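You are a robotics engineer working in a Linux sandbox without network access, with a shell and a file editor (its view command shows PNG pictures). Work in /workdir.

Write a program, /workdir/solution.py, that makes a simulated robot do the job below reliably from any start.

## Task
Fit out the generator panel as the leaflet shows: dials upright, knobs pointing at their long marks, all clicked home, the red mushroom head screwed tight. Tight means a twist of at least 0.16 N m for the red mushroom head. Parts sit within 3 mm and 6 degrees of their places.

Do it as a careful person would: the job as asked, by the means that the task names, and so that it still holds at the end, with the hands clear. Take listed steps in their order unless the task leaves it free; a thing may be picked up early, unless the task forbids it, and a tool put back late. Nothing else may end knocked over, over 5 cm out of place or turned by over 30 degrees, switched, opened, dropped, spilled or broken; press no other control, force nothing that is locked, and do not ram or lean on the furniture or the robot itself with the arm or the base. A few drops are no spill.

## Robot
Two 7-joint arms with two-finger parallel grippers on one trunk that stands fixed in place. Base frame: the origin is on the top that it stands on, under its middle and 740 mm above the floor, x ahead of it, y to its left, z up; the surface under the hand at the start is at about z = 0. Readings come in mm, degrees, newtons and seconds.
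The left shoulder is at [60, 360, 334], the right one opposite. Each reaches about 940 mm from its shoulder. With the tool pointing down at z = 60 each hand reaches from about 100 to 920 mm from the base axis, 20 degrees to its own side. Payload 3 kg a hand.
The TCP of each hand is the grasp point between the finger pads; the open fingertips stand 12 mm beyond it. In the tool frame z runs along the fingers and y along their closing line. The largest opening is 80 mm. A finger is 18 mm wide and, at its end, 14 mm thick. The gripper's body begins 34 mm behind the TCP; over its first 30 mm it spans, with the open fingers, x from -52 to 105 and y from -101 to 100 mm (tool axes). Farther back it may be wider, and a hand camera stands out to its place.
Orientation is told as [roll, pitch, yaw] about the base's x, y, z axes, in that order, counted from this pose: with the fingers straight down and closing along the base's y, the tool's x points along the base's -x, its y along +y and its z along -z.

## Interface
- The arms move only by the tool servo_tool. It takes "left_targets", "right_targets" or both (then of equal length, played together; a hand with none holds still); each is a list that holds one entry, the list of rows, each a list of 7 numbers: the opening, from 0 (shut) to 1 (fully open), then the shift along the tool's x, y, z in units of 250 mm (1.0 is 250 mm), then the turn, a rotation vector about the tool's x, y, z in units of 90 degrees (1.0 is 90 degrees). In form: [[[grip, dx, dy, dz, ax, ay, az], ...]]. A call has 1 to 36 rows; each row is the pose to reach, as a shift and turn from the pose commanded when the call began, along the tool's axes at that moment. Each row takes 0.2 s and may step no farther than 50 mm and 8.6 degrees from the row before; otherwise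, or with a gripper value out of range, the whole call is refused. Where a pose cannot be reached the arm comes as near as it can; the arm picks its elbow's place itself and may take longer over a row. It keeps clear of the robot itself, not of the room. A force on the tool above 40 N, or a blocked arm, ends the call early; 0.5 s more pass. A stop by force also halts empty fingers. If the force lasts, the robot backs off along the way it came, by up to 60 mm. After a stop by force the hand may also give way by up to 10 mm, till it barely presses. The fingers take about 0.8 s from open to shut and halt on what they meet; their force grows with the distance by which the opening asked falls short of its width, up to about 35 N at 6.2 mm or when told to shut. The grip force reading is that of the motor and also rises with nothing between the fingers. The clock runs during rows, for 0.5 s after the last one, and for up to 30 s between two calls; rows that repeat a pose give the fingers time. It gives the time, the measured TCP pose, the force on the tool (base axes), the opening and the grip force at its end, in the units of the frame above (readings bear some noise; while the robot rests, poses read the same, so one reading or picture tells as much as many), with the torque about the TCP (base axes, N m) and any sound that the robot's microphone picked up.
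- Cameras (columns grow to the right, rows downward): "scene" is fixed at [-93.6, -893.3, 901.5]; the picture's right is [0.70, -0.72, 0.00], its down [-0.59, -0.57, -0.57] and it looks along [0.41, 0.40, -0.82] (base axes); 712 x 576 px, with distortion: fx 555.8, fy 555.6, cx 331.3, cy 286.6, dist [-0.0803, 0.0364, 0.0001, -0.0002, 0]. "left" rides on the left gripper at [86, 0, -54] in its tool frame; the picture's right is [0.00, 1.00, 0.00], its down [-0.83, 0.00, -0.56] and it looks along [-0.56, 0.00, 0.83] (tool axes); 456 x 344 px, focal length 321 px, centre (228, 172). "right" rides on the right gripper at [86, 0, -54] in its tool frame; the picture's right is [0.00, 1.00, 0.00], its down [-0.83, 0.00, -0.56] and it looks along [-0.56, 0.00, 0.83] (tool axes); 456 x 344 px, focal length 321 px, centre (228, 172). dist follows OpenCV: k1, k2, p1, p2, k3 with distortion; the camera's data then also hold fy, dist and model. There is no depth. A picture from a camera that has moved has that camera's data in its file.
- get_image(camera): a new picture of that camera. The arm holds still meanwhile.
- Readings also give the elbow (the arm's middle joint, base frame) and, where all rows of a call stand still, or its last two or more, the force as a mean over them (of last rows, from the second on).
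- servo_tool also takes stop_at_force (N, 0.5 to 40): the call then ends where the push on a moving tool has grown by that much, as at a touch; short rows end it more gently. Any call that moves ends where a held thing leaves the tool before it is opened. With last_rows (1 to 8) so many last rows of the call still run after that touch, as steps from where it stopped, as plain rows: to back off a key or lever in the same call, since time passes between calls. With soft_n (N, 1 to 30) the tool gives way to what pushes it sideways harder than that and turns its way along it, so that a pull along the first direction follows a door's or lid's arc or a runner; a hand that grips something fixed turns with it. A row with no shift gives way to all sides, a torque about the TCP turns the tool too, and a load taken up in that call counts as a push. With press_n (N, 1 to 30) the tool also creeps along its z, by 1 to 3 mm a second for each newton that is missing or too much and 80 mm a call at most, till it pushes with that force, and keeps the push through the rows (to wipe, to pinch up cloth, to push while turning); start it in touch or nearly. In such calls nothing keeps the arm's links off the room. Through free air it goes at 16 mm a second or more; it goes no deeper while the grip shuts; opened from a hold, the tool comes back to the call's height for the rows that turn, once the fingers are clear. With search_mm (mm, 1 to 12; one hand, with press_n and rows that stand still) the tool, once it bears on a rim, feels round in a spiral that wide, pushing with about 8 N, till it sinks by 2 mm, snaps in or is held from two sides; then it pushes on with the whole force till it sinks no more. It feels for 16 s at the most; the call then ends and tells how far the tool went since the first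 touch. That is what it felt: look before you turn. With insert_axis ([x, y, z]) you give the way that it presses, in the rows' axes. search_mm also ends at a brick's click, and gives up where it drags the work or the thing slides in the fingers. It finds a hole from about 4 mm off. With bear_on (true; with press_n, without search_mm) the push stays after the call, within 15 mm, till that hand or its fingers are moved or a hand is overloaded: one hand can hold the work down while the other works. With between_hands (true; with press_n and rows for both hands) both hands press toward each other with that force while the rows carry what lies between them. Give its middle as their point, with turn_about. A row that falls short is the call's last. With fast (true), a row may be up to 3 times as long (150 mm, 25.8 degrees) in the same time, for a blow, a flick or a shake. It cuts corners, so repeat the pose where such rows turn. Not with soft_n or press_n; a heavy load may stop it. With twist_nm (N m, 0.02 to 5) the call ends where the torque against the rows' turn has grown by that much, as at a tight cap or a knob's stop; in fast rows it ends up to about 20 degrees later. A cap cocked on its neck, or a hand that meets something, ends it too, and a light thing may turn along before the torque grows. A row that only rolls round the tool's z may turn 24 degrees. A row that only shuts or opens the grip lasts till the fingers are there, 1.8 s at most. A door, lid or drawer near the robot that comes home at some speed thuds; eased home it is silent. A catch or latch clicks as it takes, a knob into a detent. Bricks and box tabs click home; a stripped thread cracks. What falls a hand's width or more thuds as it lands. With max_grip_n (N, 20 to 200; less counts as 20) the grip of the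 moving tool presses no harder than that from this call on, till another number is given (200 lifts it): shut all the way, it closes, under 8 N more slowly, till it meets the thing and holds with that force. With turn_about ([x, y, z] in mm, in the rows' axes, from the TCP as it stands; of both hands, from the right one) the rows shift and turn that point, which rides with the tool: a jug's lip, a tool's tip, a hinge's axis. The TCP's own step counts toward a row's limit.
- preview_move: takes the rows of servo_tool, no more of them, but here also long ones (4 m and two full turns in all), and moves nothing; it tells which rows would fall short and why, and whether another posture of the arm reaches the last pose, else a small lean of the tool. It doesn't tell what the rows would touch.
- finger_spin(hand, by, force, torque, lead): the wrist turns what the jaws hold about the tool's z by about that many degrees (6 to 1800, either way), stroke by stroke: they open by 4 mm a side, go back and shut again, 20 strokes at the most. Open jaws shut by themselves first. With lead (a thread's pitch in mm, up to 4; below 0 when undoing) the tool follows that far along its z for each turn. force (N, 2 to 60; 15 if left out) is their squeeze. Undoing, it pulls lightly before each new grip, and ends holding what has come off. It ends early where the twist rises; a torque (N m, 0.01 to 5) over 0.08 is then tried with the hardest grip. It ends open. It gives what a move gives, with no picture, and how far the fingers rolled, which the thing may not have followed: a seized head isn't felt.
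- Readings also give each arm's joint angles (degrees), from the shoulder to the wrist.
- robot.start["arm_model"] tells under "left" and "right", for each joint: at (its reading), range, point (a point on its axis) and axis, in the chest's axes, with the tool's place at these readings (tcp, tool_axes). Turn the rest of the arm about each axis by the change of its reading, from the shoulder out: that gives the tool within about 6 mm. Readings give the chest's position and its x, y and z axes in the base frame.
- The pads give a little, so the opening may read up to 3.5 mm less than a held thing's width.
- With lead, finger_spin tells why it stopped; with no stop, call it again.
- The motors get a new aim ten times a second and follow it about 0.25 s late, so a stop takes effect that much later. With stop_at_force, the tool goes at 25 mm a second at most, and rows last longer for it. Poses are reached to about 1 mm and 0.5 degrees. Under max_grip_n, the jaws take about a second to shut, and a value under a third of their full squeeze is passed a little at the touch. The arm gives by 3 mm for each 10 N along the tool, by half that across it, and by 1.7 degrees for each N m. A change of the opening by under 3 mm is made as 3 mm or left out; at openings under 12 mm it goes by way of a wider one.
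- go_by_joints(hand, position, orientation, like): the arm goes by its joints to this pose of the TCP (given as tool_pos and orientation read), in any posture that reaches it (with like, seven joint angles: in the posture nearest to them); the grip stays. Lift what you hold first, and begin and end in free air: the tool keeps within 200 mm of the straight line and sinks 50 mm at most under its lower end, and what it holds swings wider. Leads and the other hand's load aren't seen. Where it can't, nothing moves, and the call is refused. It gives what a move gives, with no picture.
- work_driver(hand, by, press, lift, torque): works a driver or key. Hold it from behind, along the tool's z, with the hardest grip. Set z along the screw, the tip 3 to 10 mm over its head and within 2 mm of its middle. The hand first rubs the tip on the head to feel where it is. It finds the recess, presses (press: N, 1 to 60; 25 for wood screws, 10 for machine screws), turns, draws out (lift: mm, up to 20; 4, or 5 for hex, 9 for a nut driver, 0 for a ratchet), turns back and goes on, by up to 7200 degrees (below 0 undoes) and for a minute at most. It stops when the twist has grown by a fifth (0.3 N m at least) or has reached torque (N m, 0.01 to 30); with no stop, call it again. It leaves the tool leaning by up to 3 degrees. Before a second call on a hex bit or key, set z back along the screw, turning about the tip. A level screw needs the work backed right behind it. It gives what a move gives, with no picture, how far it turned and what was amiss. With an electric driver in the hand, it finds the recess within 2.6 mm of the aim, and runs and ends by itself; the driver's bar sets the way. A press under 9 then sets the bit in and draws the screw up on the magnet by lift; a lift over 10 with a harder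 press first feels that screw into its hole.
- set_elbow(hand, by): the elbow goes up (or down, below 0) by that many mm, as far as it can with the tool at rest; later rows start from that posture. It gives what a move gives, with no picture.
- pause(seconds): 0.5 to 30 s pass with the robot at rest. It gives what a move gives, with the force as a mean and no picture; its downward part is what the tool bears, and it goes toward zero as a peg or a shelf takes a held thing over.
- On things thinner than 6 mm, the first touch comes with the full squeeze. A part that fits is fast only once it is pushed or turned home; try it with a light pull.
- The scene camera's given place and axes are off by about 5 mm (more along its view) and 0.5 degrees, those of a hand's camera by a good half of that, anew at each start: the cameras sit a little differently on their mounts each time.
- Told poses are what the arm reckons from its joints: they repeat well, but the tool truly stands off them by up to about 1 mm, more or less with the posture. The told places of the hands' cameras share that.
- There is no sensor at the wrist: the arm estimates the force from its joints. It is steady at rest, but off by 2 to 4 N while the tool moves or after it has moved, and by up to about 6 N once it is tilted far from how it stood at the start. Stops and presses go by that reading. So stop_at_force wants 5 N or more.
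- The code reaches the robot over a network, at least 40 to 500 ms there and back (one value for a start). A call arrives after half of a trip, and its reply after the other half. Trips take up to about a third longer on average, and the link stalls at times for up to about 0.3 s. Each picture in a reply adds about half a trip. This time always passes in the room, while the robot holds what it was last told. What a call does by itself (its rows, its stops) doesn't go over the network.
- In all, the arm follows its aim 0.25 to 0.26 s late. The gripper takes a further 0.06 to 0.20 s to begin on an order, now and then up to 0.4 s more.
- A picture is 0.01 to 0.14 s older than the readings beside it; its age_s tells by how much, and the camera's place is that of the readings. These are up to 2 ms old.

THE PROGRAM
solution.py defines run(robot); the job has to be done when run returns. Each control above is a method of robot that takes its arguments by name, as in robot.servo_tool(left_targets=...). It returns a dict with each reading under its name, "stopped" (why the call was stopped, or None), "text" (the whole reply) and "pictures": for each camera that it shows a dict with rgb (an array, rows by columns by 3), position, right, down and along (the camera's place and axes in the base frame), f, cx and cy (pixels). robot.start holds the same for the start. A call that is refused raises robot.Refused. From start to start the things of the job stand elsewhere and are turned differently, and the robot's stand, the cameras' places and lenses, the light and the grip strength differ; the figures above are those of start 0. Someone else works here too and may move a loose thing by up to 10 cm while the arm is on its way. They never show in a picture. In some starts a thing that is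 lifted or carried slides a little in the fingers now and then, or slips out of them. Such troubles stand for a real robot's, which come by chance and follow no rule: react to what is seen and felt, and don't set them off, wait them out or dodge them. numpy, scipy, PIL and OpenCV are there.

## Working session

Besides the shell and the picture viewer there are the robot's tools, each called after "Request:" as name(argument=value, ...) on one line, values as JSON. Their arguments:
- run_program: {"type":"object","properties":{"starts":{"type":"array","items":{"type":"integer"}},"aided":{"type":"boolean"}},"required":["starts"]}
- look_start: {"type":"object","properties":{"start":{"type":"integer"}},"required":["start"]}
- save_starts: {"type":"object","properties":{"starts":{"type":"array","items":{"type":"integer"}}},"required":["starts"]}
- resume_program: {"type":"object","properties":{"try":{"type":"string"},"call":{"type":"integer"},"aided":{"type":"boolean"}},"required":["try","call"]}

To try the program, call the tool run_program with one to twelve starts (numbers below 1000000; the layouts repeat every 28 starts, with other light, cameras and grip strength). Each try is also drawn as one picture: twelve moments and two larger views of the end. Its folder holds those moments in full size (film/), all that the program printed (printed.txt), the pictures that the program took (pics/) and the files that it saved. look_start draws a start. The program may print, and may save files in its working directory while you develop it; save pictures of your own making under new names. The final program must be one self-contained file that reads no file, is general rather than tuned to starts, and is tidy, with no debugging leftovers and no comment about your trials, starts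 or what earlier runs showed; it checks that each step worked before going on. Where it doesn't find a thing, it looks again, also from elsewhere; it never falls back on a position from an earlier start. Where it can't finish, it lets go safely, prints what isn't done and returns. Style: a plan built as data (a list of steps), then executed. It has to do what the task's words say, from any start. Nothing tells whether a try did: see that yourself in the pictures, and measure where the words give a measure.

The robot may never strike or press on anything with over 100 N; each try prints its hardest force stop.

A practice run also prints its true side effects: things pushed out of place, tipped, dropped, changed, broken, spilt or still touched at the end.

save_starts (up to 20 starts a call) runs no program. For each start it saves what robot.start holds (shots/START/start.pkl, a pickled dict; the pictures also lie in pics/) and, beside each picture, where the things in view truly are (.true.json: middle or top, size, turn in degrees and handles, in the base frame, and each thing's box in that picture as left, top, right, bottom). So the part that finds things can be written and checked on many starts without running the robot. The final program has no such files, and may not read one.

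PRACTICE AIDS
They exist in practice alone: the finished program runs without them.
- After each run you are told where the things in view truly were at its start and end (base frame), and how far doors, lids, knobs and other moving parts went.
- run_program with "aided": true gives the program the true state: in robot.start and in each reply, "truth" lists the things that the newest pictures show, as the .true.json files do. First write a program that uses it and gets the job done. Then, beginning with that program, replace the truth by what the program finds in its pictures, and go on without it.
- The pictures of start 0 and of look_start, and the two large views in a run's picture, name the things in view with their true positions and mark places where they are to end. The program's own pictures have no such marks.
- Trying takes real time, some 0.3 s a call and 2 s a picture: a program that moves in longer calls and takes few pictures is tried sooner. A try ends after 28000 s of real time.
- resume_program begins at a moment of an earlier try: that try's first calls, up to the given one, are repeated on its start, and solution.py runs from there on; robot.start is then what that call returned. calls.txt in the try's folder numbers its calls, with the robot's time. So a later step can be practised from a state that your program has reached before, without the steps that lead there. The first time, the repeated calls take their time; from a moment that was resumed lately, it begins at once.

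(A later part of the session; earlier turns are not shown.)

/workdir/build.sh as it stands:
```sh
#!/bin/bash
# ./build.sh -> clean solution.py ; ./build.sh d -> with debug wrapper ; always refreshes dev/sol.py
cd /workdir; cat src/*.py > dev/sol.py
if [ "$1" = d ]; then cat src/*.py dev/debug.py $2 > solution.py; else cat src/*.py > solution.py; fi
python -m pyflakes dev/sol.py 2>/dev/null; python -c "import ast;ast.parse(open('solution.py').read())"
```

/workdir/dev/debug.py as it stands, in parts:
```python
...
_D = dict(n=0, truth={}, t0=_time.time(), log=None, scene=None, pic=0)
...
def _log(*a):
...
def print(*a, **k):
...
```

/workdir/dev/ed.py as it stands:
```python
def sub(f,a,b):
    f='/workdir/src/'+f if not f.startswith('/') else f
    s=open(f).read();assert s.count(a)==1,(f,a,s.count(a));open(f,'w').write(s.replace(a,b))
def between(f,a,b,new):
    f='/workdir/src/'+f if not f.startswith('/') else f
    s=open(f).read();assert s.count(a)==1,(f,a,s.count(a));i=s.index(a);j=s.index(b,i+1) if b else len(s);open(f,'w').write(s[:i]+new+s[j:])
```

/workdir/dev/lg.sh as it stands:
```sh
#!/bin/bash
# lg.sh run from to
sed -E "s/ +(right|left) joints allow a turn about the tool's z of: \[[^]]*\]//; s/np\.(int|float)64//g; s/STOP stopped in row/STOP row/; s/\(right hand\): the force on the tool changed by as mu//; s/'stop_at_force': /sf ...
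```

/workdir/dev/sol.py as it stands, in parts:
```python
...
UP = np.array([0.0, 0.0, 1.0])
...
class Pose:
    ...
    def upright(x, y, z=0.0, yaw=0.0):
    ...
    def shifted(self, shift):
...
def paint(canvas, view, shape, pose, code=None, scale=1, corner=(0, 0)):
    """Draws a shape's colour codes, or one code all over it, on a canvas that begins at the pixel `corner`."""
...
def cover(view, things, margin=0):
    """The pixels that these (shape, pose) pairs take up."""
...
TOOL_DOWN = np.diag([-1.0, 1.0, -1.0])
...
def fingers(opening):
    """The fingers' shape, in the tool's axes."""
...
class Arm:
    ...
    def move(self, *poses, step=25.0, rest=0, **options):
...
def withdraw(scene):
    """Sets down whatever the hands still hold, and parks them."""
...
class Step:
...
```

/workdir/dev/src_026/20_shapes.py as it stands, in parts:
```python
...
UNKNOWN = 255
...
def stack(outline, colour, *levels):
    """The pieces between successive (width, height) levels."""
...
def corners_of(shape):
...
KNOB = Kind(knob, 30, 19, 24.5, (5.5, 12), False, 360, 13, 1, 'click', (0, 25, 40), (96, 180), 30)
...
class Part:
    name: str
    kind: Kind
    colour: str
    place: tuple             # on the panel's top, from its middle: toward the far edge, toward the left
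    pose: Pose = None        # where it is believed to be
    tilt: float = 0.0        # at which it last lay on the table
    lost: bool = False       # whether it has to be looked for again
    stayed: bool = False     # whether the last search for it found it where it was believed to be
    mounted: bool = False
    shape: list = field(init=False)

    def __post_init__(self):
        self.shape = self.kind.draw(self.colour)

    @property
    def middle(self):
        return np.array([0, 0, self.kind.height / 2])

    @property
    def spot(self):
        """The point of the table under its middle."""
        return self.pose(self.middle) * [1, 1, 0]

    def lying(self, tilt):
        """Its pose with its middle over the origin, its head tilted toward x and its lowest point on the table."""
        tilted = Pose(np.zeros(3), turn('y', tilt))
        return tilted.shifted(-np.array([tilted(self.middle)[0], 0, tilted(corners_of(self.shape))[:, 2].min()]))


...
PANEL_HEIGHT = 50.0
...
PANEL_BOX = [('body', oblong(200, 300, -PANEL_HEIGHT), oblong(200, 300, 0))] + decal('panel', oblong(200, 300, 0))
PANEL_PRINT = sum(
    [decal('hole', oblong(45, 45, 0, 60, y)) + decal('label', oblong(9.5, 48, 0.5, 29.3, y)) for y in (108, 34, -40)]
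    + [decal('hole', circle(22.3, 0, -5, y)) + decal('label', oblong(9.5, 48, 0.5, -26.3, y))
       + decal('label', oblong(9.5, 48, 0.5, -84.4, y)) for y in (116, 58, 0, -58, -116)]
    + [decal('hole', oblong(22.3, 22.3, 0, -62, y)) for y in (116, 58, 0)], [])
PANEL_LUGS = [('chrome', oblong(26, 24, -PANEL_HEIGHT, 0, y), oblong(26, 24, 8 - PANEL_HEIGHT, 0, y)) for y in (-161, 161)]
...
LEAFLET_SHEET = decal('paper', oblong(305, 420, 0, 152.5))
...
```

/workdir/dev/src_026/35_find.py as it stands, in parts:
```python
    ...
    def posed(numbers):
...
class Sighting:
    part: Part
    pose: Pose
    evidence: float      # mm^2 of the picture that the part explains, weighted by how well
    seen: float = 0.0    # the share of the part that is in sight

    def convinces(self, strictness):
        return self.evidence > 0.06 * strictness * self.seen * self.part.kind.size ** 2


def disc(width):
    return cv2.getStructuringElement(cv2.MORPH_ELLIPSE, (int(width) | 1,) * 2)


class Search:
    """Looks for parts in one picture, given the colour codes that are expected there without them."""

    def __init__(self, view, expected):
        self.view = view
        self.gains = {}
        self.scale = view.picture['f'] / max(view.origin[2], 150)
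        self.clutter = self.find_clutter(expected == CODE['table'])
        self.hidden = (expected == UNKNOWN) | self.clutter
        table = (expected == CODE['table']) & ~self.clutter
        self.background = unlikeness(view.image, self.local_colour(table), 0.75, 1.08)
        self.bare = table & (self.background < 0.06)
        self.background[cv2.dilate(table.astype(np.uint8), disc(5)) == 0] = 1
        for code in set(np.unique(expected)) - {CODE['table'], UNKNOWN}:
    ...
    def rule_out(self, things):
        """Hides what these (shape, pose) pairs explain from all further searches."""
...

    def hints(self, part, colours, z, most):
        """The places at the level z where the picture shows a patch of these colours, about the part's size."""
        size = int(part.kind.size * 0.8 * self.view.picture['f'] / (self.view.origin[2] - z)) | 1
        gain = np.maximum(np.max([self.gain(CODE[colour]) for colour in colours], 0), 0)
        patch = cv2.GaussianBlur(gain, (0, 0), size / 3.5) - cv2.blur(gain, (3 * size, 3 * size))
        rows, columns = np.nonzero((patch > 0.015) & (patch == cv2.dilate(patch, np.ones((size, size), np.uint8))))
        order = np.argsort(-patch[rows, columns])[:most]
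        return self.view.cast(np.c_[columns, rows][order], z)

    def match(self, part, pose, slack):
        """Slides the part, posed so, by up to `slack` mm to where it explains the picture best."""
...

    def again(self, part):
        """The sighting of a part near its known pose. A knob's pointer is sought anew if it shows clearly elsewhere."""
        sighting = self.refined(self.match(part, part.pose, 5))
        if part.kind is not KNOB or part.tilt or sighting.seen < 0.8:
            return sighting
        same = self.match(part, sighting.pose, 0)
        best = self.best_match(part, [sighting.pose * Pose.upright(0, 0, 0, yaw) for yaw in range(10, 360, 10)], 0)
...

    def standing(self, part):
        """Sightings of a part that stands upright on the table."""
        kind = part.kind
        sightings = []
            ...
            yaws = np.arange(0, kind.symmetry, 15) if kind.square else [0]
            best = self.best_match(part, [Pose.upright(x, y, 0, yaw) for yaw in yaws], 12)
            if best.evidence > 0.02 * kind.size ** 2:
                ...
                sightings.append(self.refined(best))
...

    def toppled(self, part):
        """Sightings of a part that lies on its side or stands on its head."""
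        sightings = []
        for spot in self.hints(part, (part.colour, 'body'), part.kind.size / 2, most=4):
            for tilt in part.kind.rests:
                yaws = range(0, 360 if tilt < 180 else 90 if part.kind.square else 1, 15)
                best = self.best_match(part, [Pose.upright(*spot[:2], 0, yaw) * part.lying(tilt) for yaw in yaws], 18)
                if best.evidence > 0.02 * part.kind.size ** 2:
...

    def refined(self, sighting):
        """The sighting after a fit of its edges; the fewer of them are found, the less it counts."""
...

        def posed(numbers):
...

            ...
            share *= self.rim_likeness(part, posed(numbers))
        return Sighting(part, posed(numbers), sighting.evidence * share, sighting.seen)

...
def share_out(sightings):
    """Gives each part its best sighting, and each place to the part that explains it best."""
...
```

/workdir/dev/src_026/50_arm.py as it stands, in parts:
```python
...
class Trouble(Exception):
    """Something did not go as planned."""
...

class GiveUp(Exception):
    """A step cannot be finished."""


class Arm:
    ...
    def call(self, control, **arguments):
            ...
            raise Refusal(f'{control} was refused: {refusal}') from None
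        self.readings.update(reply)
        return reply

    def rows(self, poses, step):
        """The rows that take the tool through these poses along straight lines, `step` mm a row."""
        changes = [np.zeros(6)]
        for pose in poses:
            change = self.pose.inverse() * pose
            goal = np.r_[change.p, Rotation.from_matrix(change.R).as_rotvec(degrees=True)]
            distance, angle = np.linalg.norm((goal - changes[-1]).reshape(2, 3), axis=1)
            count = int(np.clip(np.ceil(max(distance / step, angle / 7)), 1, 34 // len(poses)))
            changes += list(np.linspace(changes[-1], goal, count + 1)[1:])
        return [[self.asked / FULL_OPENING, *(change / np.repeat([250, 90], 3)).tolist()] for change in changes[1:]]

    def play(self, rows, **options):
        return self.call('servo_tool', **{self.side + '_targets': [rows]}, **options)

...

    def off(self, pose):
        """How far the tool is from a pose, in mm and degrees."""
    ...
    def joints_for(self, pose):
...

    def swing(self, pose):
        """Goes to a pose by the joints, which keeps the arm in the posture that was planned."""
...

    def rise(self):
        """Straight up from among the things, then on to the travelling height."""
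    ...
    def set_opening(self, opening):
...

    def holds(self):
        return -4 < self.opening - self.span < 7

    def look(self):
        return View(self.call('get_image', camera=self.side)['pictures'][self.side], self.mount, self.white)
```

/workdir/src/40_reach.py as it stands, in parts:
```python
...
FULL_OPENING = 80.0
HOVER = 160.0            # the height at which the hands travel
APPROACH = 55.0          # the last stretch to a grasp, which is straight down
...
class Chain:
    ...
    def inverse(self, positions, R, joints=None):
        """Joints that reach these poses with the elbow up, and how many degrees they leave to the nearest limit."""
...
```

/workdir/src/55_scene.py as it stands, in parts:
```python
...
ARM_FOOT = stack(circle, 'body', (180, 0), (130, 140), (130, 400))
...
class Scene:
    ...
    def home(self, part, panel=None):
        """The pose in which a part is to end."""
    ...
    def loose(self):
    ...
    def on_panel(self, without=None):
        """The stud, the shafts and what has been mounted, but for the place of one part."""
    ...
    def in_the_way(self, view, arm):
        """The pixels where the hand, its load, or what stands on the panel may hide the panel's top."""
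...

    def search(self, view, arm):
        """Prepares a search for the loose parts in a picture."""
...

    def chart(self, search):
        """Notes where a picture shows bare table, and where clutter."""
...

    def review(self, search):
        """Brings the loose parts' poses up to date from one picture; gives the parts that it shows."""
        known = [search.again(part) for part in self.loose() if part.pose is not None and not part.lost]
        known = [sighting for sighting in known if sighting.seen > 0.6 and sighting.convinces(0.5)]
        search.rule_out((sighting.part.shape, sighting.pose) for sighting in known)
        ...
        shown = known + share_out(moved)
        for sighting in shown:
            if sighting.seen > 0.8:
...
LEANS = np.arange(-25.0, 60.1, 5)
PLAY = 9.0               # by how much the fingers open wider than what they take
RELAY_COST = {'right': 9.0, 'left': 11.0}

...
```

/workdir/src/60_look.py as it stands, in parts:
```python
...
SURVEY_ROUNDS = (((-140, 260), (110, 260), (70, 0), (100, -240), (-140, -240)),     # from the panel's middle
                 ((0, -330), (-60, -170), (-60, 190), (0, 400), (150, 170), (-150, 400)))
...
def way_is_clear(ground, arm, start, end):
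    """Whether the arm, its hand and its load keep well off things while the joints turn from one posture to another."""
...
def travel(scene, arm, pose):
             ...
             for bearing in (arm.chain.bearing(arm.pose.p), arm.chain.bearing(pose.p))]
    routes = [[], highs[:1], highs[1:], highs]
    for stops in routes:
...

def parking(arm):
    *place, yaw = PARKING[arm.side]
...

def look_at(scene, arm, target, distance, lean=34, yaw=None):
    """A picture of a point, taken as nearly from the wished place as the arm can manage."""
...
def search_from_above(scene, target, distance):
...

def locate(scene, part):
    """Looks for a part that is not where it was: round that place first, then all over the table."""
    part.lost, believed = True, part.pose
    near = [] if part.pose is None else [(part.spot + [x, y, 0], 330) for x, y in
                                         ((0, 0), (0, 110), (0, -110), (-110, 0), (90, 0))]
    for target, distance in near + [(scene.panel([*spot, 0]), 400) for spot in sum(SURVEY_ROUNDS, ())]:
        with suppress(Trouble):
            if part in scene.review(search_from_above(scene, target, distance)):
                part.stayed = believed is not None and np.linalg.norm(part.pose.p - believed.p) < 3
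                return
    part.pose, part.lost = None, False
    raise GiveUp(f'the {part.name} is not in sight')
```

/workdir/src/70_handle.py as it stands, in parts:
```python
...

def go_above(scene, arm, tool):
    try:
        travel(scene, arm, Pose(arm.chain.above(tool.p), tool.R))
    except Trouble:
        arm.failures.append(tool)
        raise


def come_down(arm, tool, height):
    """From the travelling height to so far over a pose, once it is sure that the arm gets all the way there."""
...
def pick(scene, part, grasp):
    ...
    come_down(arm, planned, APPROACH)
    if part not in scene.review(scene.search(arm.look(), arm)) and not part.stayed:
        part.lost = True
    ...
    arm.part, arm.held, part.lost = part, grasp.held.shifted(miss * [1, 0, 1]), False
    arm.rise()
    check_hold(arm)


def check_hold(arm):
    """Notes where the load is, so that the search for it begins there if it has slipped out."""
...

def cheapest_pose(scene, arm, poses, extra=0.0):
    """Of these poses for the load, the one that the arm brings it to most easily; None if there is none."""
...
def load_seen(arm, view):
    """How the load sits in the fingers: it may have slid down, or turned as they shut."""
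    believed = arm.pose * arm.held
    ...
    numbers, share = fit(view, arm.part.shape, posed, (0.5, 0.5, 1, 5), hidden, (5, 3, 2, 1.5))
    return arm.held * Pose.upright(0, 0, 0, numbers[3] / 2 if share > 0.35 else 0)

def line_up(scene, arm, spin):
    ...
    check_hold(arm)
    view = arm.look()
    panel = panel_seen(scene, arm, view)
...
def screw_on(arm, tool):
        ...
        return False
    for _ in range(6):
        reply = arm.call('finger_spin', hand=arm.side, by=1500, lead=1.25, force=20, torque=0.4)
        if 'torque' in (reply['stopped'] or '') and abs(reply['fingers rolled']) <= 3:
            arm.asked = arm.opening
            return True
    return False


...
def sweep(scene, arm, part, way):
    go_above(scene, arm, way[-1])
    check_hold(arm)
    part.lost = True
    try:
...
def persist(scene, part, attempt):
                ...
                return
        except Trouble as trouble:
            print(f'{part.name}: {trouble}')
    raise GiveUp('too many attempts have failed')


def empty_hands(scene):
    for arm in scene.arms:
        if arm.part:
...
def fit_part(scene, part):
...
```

View /workdir/view/a.png

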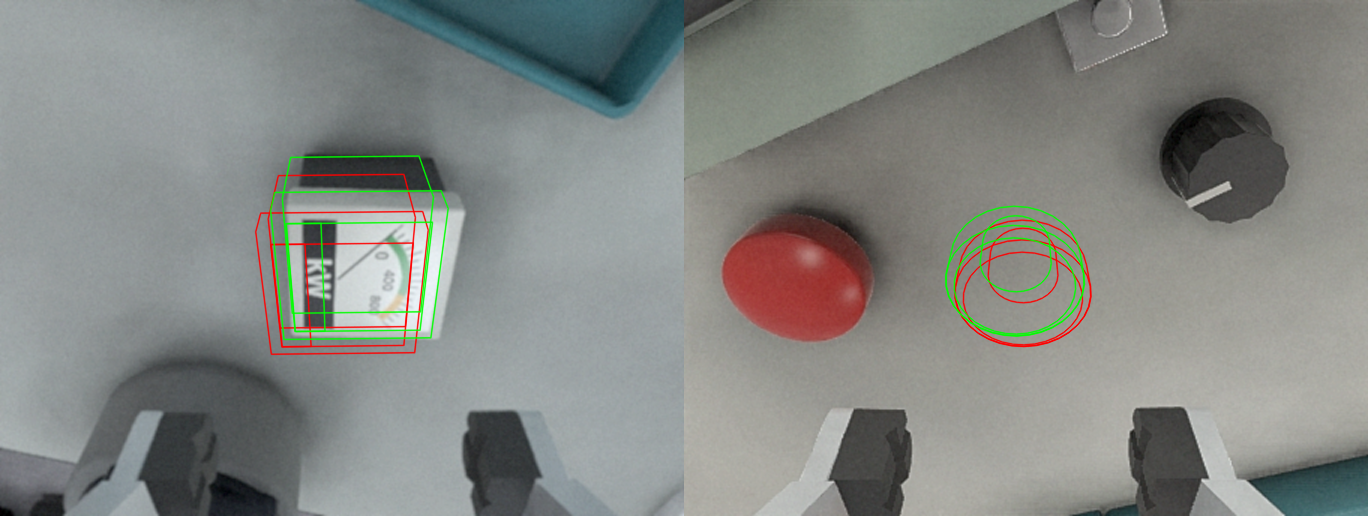

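```bash
cd /workdir/dev; cat > e3.py <<'E'
from ed import *
sub('35_find.py',"""    seen: float = 0.0    # the share of the part that is in sight
""","""    seen: float = 0.0    # the share of the part that is in sight
    edges: float = 0.0   # the share of its edges that were found, which holds up in the hand's shadow too
""")
sub('35_find.py',"""        return Sighting(part, posed(numbers), sighting.evidence * share, sighting.seen)""","""        return Sighting(part, posed(numbers), sighting.evidence * share, sighting.seen, share)""")
sub('55_scene.py',"""        known = [sighting for sighting in known if sighting.seen > 0.6 and sighting.convinces(0.5)]""",
"""        known = [sighting for sighting in known if sighting.seen > 0.6 and (sighting.convinces(0.5) or sighting.edges > 0.65)]""")
between('60_look.py',"    routes = [[], highs[:1], highs[1:], highs]","def parking(arm)",'''    for stops in ([], highs[:1], highs[1:]):
        postures = [arm.joints] + [arm.joints_for(stop) for stop in stops] + [goal]
        if all(way_is_clear(ground, arm, *leg) for leg in zip(postures, postures[1:])):
            with suppress(Refusal):
                return arm.swing(*stops, pose)
    arm.swing(*highs, pose)


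''')
between('50_arm.py',"    def swing(self, pose):","    def rise(self)",'''    def swing(self, *poses):
        """Goes through poses by the joints, which keeps the arm in the postures that were planned."""
        for pose in poses:
            reply = self.call('go_by_joints', hand=self.side, position=pose.p.tolist(), like=self.joints_for(pose).tolist(),
                              orientation=Rotation.from_matrix(pose.R @ TOOL_DOWN).as_euler('xyz', degrees=True).tolist())
            distance, angle = self.off(pose)
            if reply['stopped'] or distance > 6 or angle > 4:
                raise Trouble(f'the {self.side} arm stopped {distance:.0f} mm short: {reply["stopped"]}')

''')
E
python e3.py; cd ..; ./build.sh d; cd dev; for s in 44 48; do ./lg.sh 026_start$s 0 9999 330| grep -B3 -A4 REFUSED | head -30; done
```

```text
[246  744s]    l go_by [ 323.6 -120.8  164.1] y-61.0 l7.9 r0.1 w79.9 F [ 1.6 -0.6 -0.3]   
[247  745s]    l PIC p040
[247  745s] calibrate [ 329.5 -249.6   50. ] yaw 0.11 mount [-1.11, 1.67, -2.86, 0.07, -0.18, -0.22] err 0.10 (0.2s)
[248  746s]    l go_by_joints REFUSED go_by_joints was refused: it found no way there; nothing moved
[249  748s]    l go_by [130.3 -13.5 340.1] y-79.2 l9.9 r0.1 w79.9 F [ 1.6 -1.   0. ]   
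[250  748s]    l go_by_joints REFUSED go_by_joints was refused: it found no way there; nothing moved
[250  748s] PRINT black button: go_by_joints was refused: it found no way there; nothing moved
[250  752s] plan_grasp black button cost 39.9 left [ 208.6 -423.7   41.4] y27.0 l30.0 r0.0 RELAY tilt 0
[251  755s]    l go_by [130.5 -13.7 340. ] y-79.2 l10.1 r0.0 w79.9 F [ 1.5 -0.7 -0.1]   
[252  756s]    l go_by [130.5 -13.7 340. ] y-79.2 l10.1 r0.0 w79.9 F [ 1.5 -0.5  0. ]   
[128  487s]    r servo [ 470.7 -539.7   40.6] y157.3 l20.0 r0.3 w35.9 F [ 2.3 -0.1 -1.3] {sf(8)}  
[129  488s]    r servo [ 470.7 -539.8   40.7] y157.3 l20.1 r0.3 w27.1 F [ 2.5 -0.1 -1.2]   
[130  492s]    r servo [ 471.5 -540.2  160.5] y157.3 l20.1 r0.2 w27.1 F [ 1.3 -1.1 -2.6]   
[131  493s]    r go_by_joints REFUSED go_by_joints was refused: it found no way there; nothing moved
[132  494s]    r go_by_joints REFUSED go_by_joints was refused: it found no way there; nothing moved
[132  494s] PRINT white lamp: go_by_joints was refused: it found no way there; nothing moved
[133  496s]    r go_by_joints REFUSED go_by_joints was refused: it found no way there; nothing moved
[134  502s]    r go_by [283.2 -52.1 340.1] y54.2 l10.1 r-0.3 w27.1 F [-0.3 -1.2 -0.9]   
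[135  504s]    r go_by [284.6 -51.8 160.1] y52.6 l19.8 r0.2 w27.1 F [ 0.1  0.7 -1.6]   
[136  506s]    r servo [283.5 -52.5  95.9] y52.2 l20.2 r0.0 w27.1 F [ 2.2 -1.5 -2.3]   
[138  509s]    r servo [284.5 -51.7  52.3] y52.5 l20.0 r-0.2 w27.1 F [ 0.8 -3.2 -2.4] {sf(10)}  
```

```bash
cd /workdir/dev; for r in ../runs/026* ../runs/022*; do grep -A1 "HELD .* knob" $r/log.txt | grep -v '^--' | sed -E 's/.*HELD (.*) err .* yaw (\S+) tilt.*/\1 prior \2/; s/.*load_seen err .* yaw (\S+) tilt.*/ after \1/' | paste - - | sed "s|^|$(basename $r) |"; done 2>/dev/null | head -60
```

```text
026_start28 black knob prior 0.0	 after 0.0
026_start28 blue knob prior -1.1	 after -1.8
026_start29 black knob prior -1.1	 after -0.9
026_start29 blue knob prior -0.3	 after -0.6
026_start32 black knob prior -1.3	 after -0.8
026_start32 blue knob prior -0.5	 after 0.4
026_start40 black knob prior -0.3	 after -0.6
026_start40 blue knob prior 1.3	 after -0.3
026_start44 black knob prior 0.4	 after 0.0
026_start44 blue knob prior 0.2	 after -0.1
026_start45 black knob prior 0.3	 after 0.6
026_start45 blue knob prior -0.4	 after -1.7
026_start46 black knob prior -0.8	 after -0.4
026_start46 blue knob prior 1.8	 after 1.3
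026_start47 black knob prior -0.7	 after -0.6
026_start47 blue knob prior 0.2	 after 0.8
026_start48 black knob prior 0.3	 after -0.1
026_start48 blue knob prior -0.6	 after -1.3
026_start49 black knob prior 0.2	 after -0.6
026_start49 blue knob prior -0.8	 after -1.0
026_start50 black knob prior 6.5	 after 3.1
026_start50 blue knob prior 0.6	 after -0.3
026_start51 black knob prior 0.3	 after 0.6
026_start51 blue knob prior 0.4	 after 1.3
```

```bash
cd /workdir/dev; cat > e4.py <<'E'
from ed import *
sub('70_handle.py','''    """How the load sits in the fingers: it may have slid down, or turned as they shut."""''','''    """How the load is turned in the fingers. The more the picture differs from what was believed, the more it counts."""''')
sub('70_handle.py','''    return arm.held * Pose.upright(0, 0, 0, numbers[3] / 2 if share > 0.35 else 0)''','''    trust = np.clip(abs(numbers[3]) / 6, 0.3, 0.9) if share > 0.35 else 0
    return arm.held * Pose.upright(0, 0, 0, trust * numbers[3])''')
E
python e4.py; cd ..; ./build.sh d
cd dev; for r in ../runs/02[2356]*; do b=$(basename $r); ./lg.sh $b | grep -B4 "slipped out" | grep -E "servo|go_by|slipped" | tail -3 | cut -c1-150 | sed "s/^/$b /"; done
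```

```text
022_start1 [149  598s]    r servo [ 219.4 -487.6  160. ] y-59.9 l45.3 r8.0 w0.0 F [-2.1  2.9 -3.1]   
022_start1 [150  602s]    r go_by [323.4 -82.4 159.7] y45.0 l45.2 r0.1 w0.0 F [-0.1 -0.6 -3.3]   
022_start1 [150  602s] PRINT yellow lamp: the yellow lamp slipped out of the fingers
022_start13 [273  939s]    r servo [ 164.9 -563.   159.6] y-90.5 l35.0 r0.2 w0.0 F [ 1.2 -0.4 -2.1]   stops so far: 1, the hardest at 41 N
022_start13 [274  942s]    r go_by [ 281.1 -455.5  160. ] y-0.3 l35.1 r-0.2 w0.0 F [ 0.6 -0.9  1.4]   stops so far: 1, the hardest at 41 N
022_start13 [274  942s] PRINT black button: the black button slipped out of the fingers
022_start8 [297 1023s]    r servo [ 170.  -621.4  150.2] y-106.1 l29.9 r-0.1 w0.0 F [ 0.8 -0.7 -0.8]  STOP row 8 (right hand): the held thing left the tool; the 
022_start8 [298 1026s]    r go_by [ 280.6 -455.4  160.6] y0.1 l29.9 r0.1 w0.0 F [-0.3 -3.5  1.8]   
022_start8 [298 1026s] PRINT black button: the black button slipped out of the fingers
025_start5 [231  618s]    r go_by [ 321.3 -411.1  162.8] y-15.3 l30.0 r-0.4 w0.0 F [ 1.  -0.5 -1.3]  STOP stopped (right hand): the held thing left the tool; the
025_start5 [232  620s]    r go_by [ 361.4 -588.1  159.6] y-37.9 l30.0 r0.3 w0.0 F [1.6 1.3 0.1]   stops so far: 1, the hardest at 40 N
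025_start5 [232  620s] PRINT blue knob: the blue knob slipped out of the fingers
026_start49 [128  368s]    r servo [ 358.6 -129.5   46.7] y60.5 l9.9 r-0.2 w47.5 F [-0.8 -0.8  4.4]   hardest press of base, trunk or arm so far: 54 N | stops so 
026_start49 [129  369s]    r servo [ 358.2 -129.4   96.6] y60.5 l9.6 r-0.2 w0.0 F [-0.4 -0.4  2. ]  STOP row 4 (right hand): the held thing left the tool; the com
026_start49 [129  369s] PRINT grey meter: the grey meter slipped out of the fingers
```

```bash
cd /workdir/dev; cat > e5.py <<'E'
from ed import *
# slips are noticed after every call
sub('50_arm.py','''class GiveUp(Exception):''','''class Slip(Trouble):
    """The load has left the fingers."""


class GiveUp(Exception):''')
sub('50_arm.py','''        self.readings.update(reply)
        return reply
''','''        self.readings.update(reply)
        if self.part and not self.asked:
            self.check_hold()
        return reply

    def holds(self):
        return -4 < self.opening - self.span < 7

    def check_hold(self):
        """Notes where the load is, so that the search for it begins there if it has slipped out."""
        part = self.part
        part.pose = self.pose * self.held
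        if not self.holds():
            part.lost, self.part = True, None
            raise Slip(f'the {part.name} slipped out of the fingers')
''')
sub('50_arm.py','''    def holds(self):
        return -4 < self.opening - self.span < 7

    def look''','''    def look''')
between('70_handle.py','def check_hold(arm):','def cheapest_pose','')
sub('70_handle.py','''    except Trouble:
        arm.failures.append(tool)
        raise


def come_down''','''    except Trouble as trouble:
        if not isinstance(trouble, Slip):
            arm.failures.append(tool)
        raise


def come_down''')
sub('70_handle.py','''    arm.rise()
    check_hold(arm)
''','''    arm.rise()
''')
sub('70_handle.py','''    go_above(scene, arm, tool)
    check_hold(arm)
    come_down(arm, tool, 12)
    check_hold(arm)
''','''    go_above(scene, arm, tool)
    come_down(arm, tool, 12)
''')
sub('70_handle.py','''    check_hold(arm)
    view = arm.look()''','''    view = arm.look()''')
sub('70_handle.py','''    go_above(scene, arm, tool)
    check_hold(arm)
    come_down(arm, tool, kind''','''    go_above(scene, arm, tool)
    come_down(arm, tool, kind''')
sub('70_handle.py','''    go_above(scene, arm, way[-1])
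    check_hold(arm)
''','''    go_above(scene, arm, way[-1])
''')
# search on the panel
sub('20_shapes.py','''        """The point of the table under its middle."""
        return self.pose(self.middle) * [1, 1, 0]''','''        """The point under its middle on which it rests."""
        return np.r_[self.pose(self.middle)[:2], self.pose(corners_of(self.shape))[:, 2].min()]''')
sub('20_shapes.py','''    tilt: float = 0.0        # at which it last lay on the table''','''    tilt: float = 0.0        # at which it last lay''')
sub('35_find.py','''    """Looks for parts in one picture, given the colour codes that are expected there without them."""

    def __init__(self, view, expected):
        self.view = view
''','''    """Looks in one picture for parts that rest at one level, given the colour codes expected there without them."""

    def __init__(self, view, expected, level):
        self.view, self.level = view, level
''')
sub('35_find.py','''    def hints(self, part, colours, z, most):
        """The places at the level z where the picture shows a patch of these colours, about the part's size."""
''','''    def hints(self, part, colours, height, most):
        """The places at this height where the picture shows a patch of these colours, about the part's size."""
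        z = self.level + height
''')
between('35_find.py','    def again(self, part):','        same = self.match','''    def near(self, part, pose):
        """The sighting of a part near a pose. A knob's pointer is sought anew if it shows clearly elsewhere."""
        sighting = self.refined(self.match(part, pose, 5))
        if part.kind is not KNOB or pose.tilt > 1 or sighting.seen < 0.8:
            return sighting
''')
sub('35_find.py','"""Sightings of a part that stands upright on the table."""','"""Sightings of a part that stands upright."""')
sub('35_find.py','[Pose.upright(x, y, 0, yaw) for yaw in yaws], 12)','[Pose.upright(x, y, self.level, yaw) for yaw in yaws], 12)')
sub('35_find.py','''        for spot in self.hints(part, (part.colour, 'body'), part.kind.size / 2, most=4):''','''        for x, y, _ in self.hints(part, (part.colour, 'body'), part.kind.size / 2, most=4):''')
sub('35_find.py','''[Pose.upright(*spot[:2], 0, yaw) * part.lying(tilt) for yaw in yaws], 18)''','''[Pose.upright(x, y, self.level, yaw) * part.lying(tilt) for yaw in yaws], 18)''')
sub('35_find.py','''    def convinces(self, strictness):
        return self.evidence > 0.06 * strictness * self.seen * self.part.kind.size ** 2
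''','''    def convinces(self, strictness):
        return self.evidence > 0.06 * strictness * self.seen * self.part.kind.size ** 2

    def confirms(self):
        """Whether it is good enough for a part in a place where that was expected."""
        return self.seen > 0.6 and (self.convinces(0.5) or self.edges > 0.65)
''')
between('55_scene.py','    def search(self, view, arm):','    def chart(','''    def search(self, view, arm, on_panel=False):
        """Prepares a search for the loose parts on the table, or for one that has fallen on the panel."""
        expected = paint(np.zeros(view.size[::-1], np.uint8), view, PANEL_LUGS, self.panel, UNKNOWN)
        for shape, pose in [(PANEL_BOX + PANEL_PRINT, self.panel)] + self.on_panel():
            paint(expected, view, shape, pose)
        others = [(ARM_FOOT[:1], Pose.upright(*each.chain.base)) for each in self.arms]
        others += [(stack(circle, 'body', (130, 0), (130, 120)), Pose.upright(0, 0)), (LEAFLET_SHEET, self.leaflet)]
        expected[cover(view, others, 3) | cover(view, [(fingers(arm.opening), arm.pose)], 5)] = UNKNOWN
        if not on_panel:
            expected[cover(view, [(PANEL_BOX[1:], self.panel)]) | self.in_the_way(view, arm)] = UNKNOWN
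        return Search(view, expected, PANEL_HEIGHT * on_panel)

''')
between('55_scene.py','    def review(self, search):','        for sighting in shown:','''    def elsewhere(self, search, part):
        """Sightings of a part away from its known pose. A lost one may lie anywhere, even in its place on the panel."""
        found = search.standing(part) + (search.toppled(part) if part.lost else [])
        found = [sighting for sighting in found if sighting.seen > 0.9 and sighting.convinces(1.2)
                 and (part.lost or part.pose is None or np.linalg.norm(sighting.pose.p - part.pose.p) < 130)]
        if not search.level:
            return found
        found = [sighting for sighting in found if (abs(self.panel.inverse()(sighting.pose.p)[:2]) < (100, 150)).all()]
        placed = search.near(part, self.home(part).shifted(3 * UP))
        return found + [placed] * bool(placed.confirms())

    def review(self, search):
        """Brings the loose parts' poses up to date from one picture; gives the parts that it shows."""
        known = [search.near(part, part.pose) for part in self.loose() if part.pose is not None and not part.lost]
        known = [sighting for sighting in known if sighting.confirms()]
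        search.rule_out((sighting.part.shape, sighting.pose) for sighting in known)
        others = [part for part in self.loose() if part not in [sighting.part for sighting in known]
                  and (part.lost or not search.level)]
        shown = known + share_out([sighting for part in others for sighting in self.elsewhere(search, part)])
''')
between('60_look.py','def locate(scene, part):',None,'''def locate(scene, part):
    """Looks for a part that is not where it was: round that place first, then all over the table and the panel."""
    part.lost, believed = True, part.pose
    near = [] if part.pose is None else [(part.spot + [x, y, 0], 330) for x, y in
                                         ((0, 0), (0, 110), (0, -110), (-110, 0), (90, 0))]
    for target, distance in near + [(scene.panel([*spot, 0]), 400) for spot in sum(SURVEY_ROUNDS, ())]:
        with suppress(Trouble):
            search = search_from_above(scene, target, distance)
            if part in scene.review(search) or part in scene.review(scene.search(search.view, scene.arms[0], True)):
                part.stayed = believed is not None and np.linalg.norm(part.pose.p - believed.p) < 3
                return
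    part.pose, part.lost = None, False
    raise GiveUp(f'the {part.name} is not in sight')
''')
sub('70_handle.py','''scene.review(scene.search(arm.look(), arm)) and''','''scene.review(scene.search(arm.look(), arm, on_panel=part.spot[2] > 10)) and''')
sub('70_handle.py','''    for _ in range(6):
        reply = arm.call('finger_spin', hand=arm.side, by=1500, lead=1.25, force=20, torque=0.4)
        if 'torque' in (reply['stopped'] or '') and abs(reply['fingers rolled']) <= 3:
            arm.asked = arm.opening
            return True
    return False
''','''    for _ in range(6):
        reply = arm.spin(by=1500, lead=1.25, force=20, torque=0.4)
        if 'torque' in (reply['stopped'] or '') and abs(reply['fingers rolled']) <= 3:
            return True
    arm.set_opening(0)
    return False
''')
sub('50_arm.py','''    def off(self, pose):''','''    def spin(self, **options):
        """Turns the load stroke by stroke, which leaves the fingers open."""
        self.asked = self.span + PLAY
        reply = self.call('finger_spin', hand=self.side, **options)
        self.asked = self.opening
        return reply

    def off(self, pose):''')
sub('55_scene.py','''PLAY = 9.0               # by how much the fingers open wider than what they take
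''','')
sub('40_reach.py','''HOVER = 160.0 ''','''PLAY = 9.0               # by how much the fingers open wider than what they take
HOVER = 160.0 ''')
E
python e5.py; cd ..; ./build.sh d; grep -n "check_hold\|\.again" src/*.py dev/debug.py
```

```text
src/50_arm.py:57:            self.check_hold()
src/50_arm.py:63:    def check_hold(self):
```

```bash
cd /workdir/dev; cat > e6.py <<'E'
from ed import *
between('70_handle.py','''    for _ in range(6):
        reply = arm.spin''','FASTENINGS =','''    for _ in range(6):
        reply = arm.spin(by=1500, lead=1.25, force=20, torque=0.4)
        tight = 'torque' in (reply['stopped'] or '')
        if tight and abs(reply['fingers rolled']) <= 3:
            break
    if not tight:
        arm.set_opening(0)
    return tight


''')
E
python e6.py
cat > drop.py <<'E'

def fake_slip(arm):
    part=arm.part; arm.part=None; arm.set_opening(arm.span+12); arm.set_opening(0); arm.part=part; _log('FAKE SLIP',part.name); arm.move(arm.pose)
_mp=make_plan
_cd=come_down
_todo={}
def come_down(arm,tool,height):
    how=_todo.pop(arm.part.name,None) if arm.part and tool.p[2]>55 and height!=12 else None
    if how=='own': fake_slip(arm)
    if how=='low':
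        _cd(arm,tool,height); fake_slip(arm)
    if how=='aside':
        c=_D['scene'].panel.p; d=(c-arm.pose.p)*[1,1,0]; d=d/max(np.linalg.norm(d),1)*35+[0,20,0]
        arm.move(arm.pose.shifted(d)); fake_slip(arm)
    _cd(arm,tool,height)
def make_plan(scene):
    plan=_mp(scene)[:4]
    def go(scene):
        P={p.name:p for p in scene.parts}
        key=int(abs(scene.arms[0].robot.start['left_tool_pos'][0]*10))
        rng=np.random.default_rng(key)
        names=['grey meter','yellow collar','red mushroom head',rng.choice(['white lamp','green lamp','red lamp']),rng.choice(['green button','black button']),'black knob']
        for n in names: _todo[n]=rng.choice(['own','low','aside','aside'])
        _todo.pop('yellow collar') if rng.random()<.6 else 0
        _log('TODO',_todo)
        for n in names:
            try: fit_part(scene,P[n])
            except GiveUp as e: print('X',n,e)
        withdraw(scene)
    return plan+[Step('go',go)]
E
cd ..; ./build.sh d dev/drop.py
```

```text
(no output)
```

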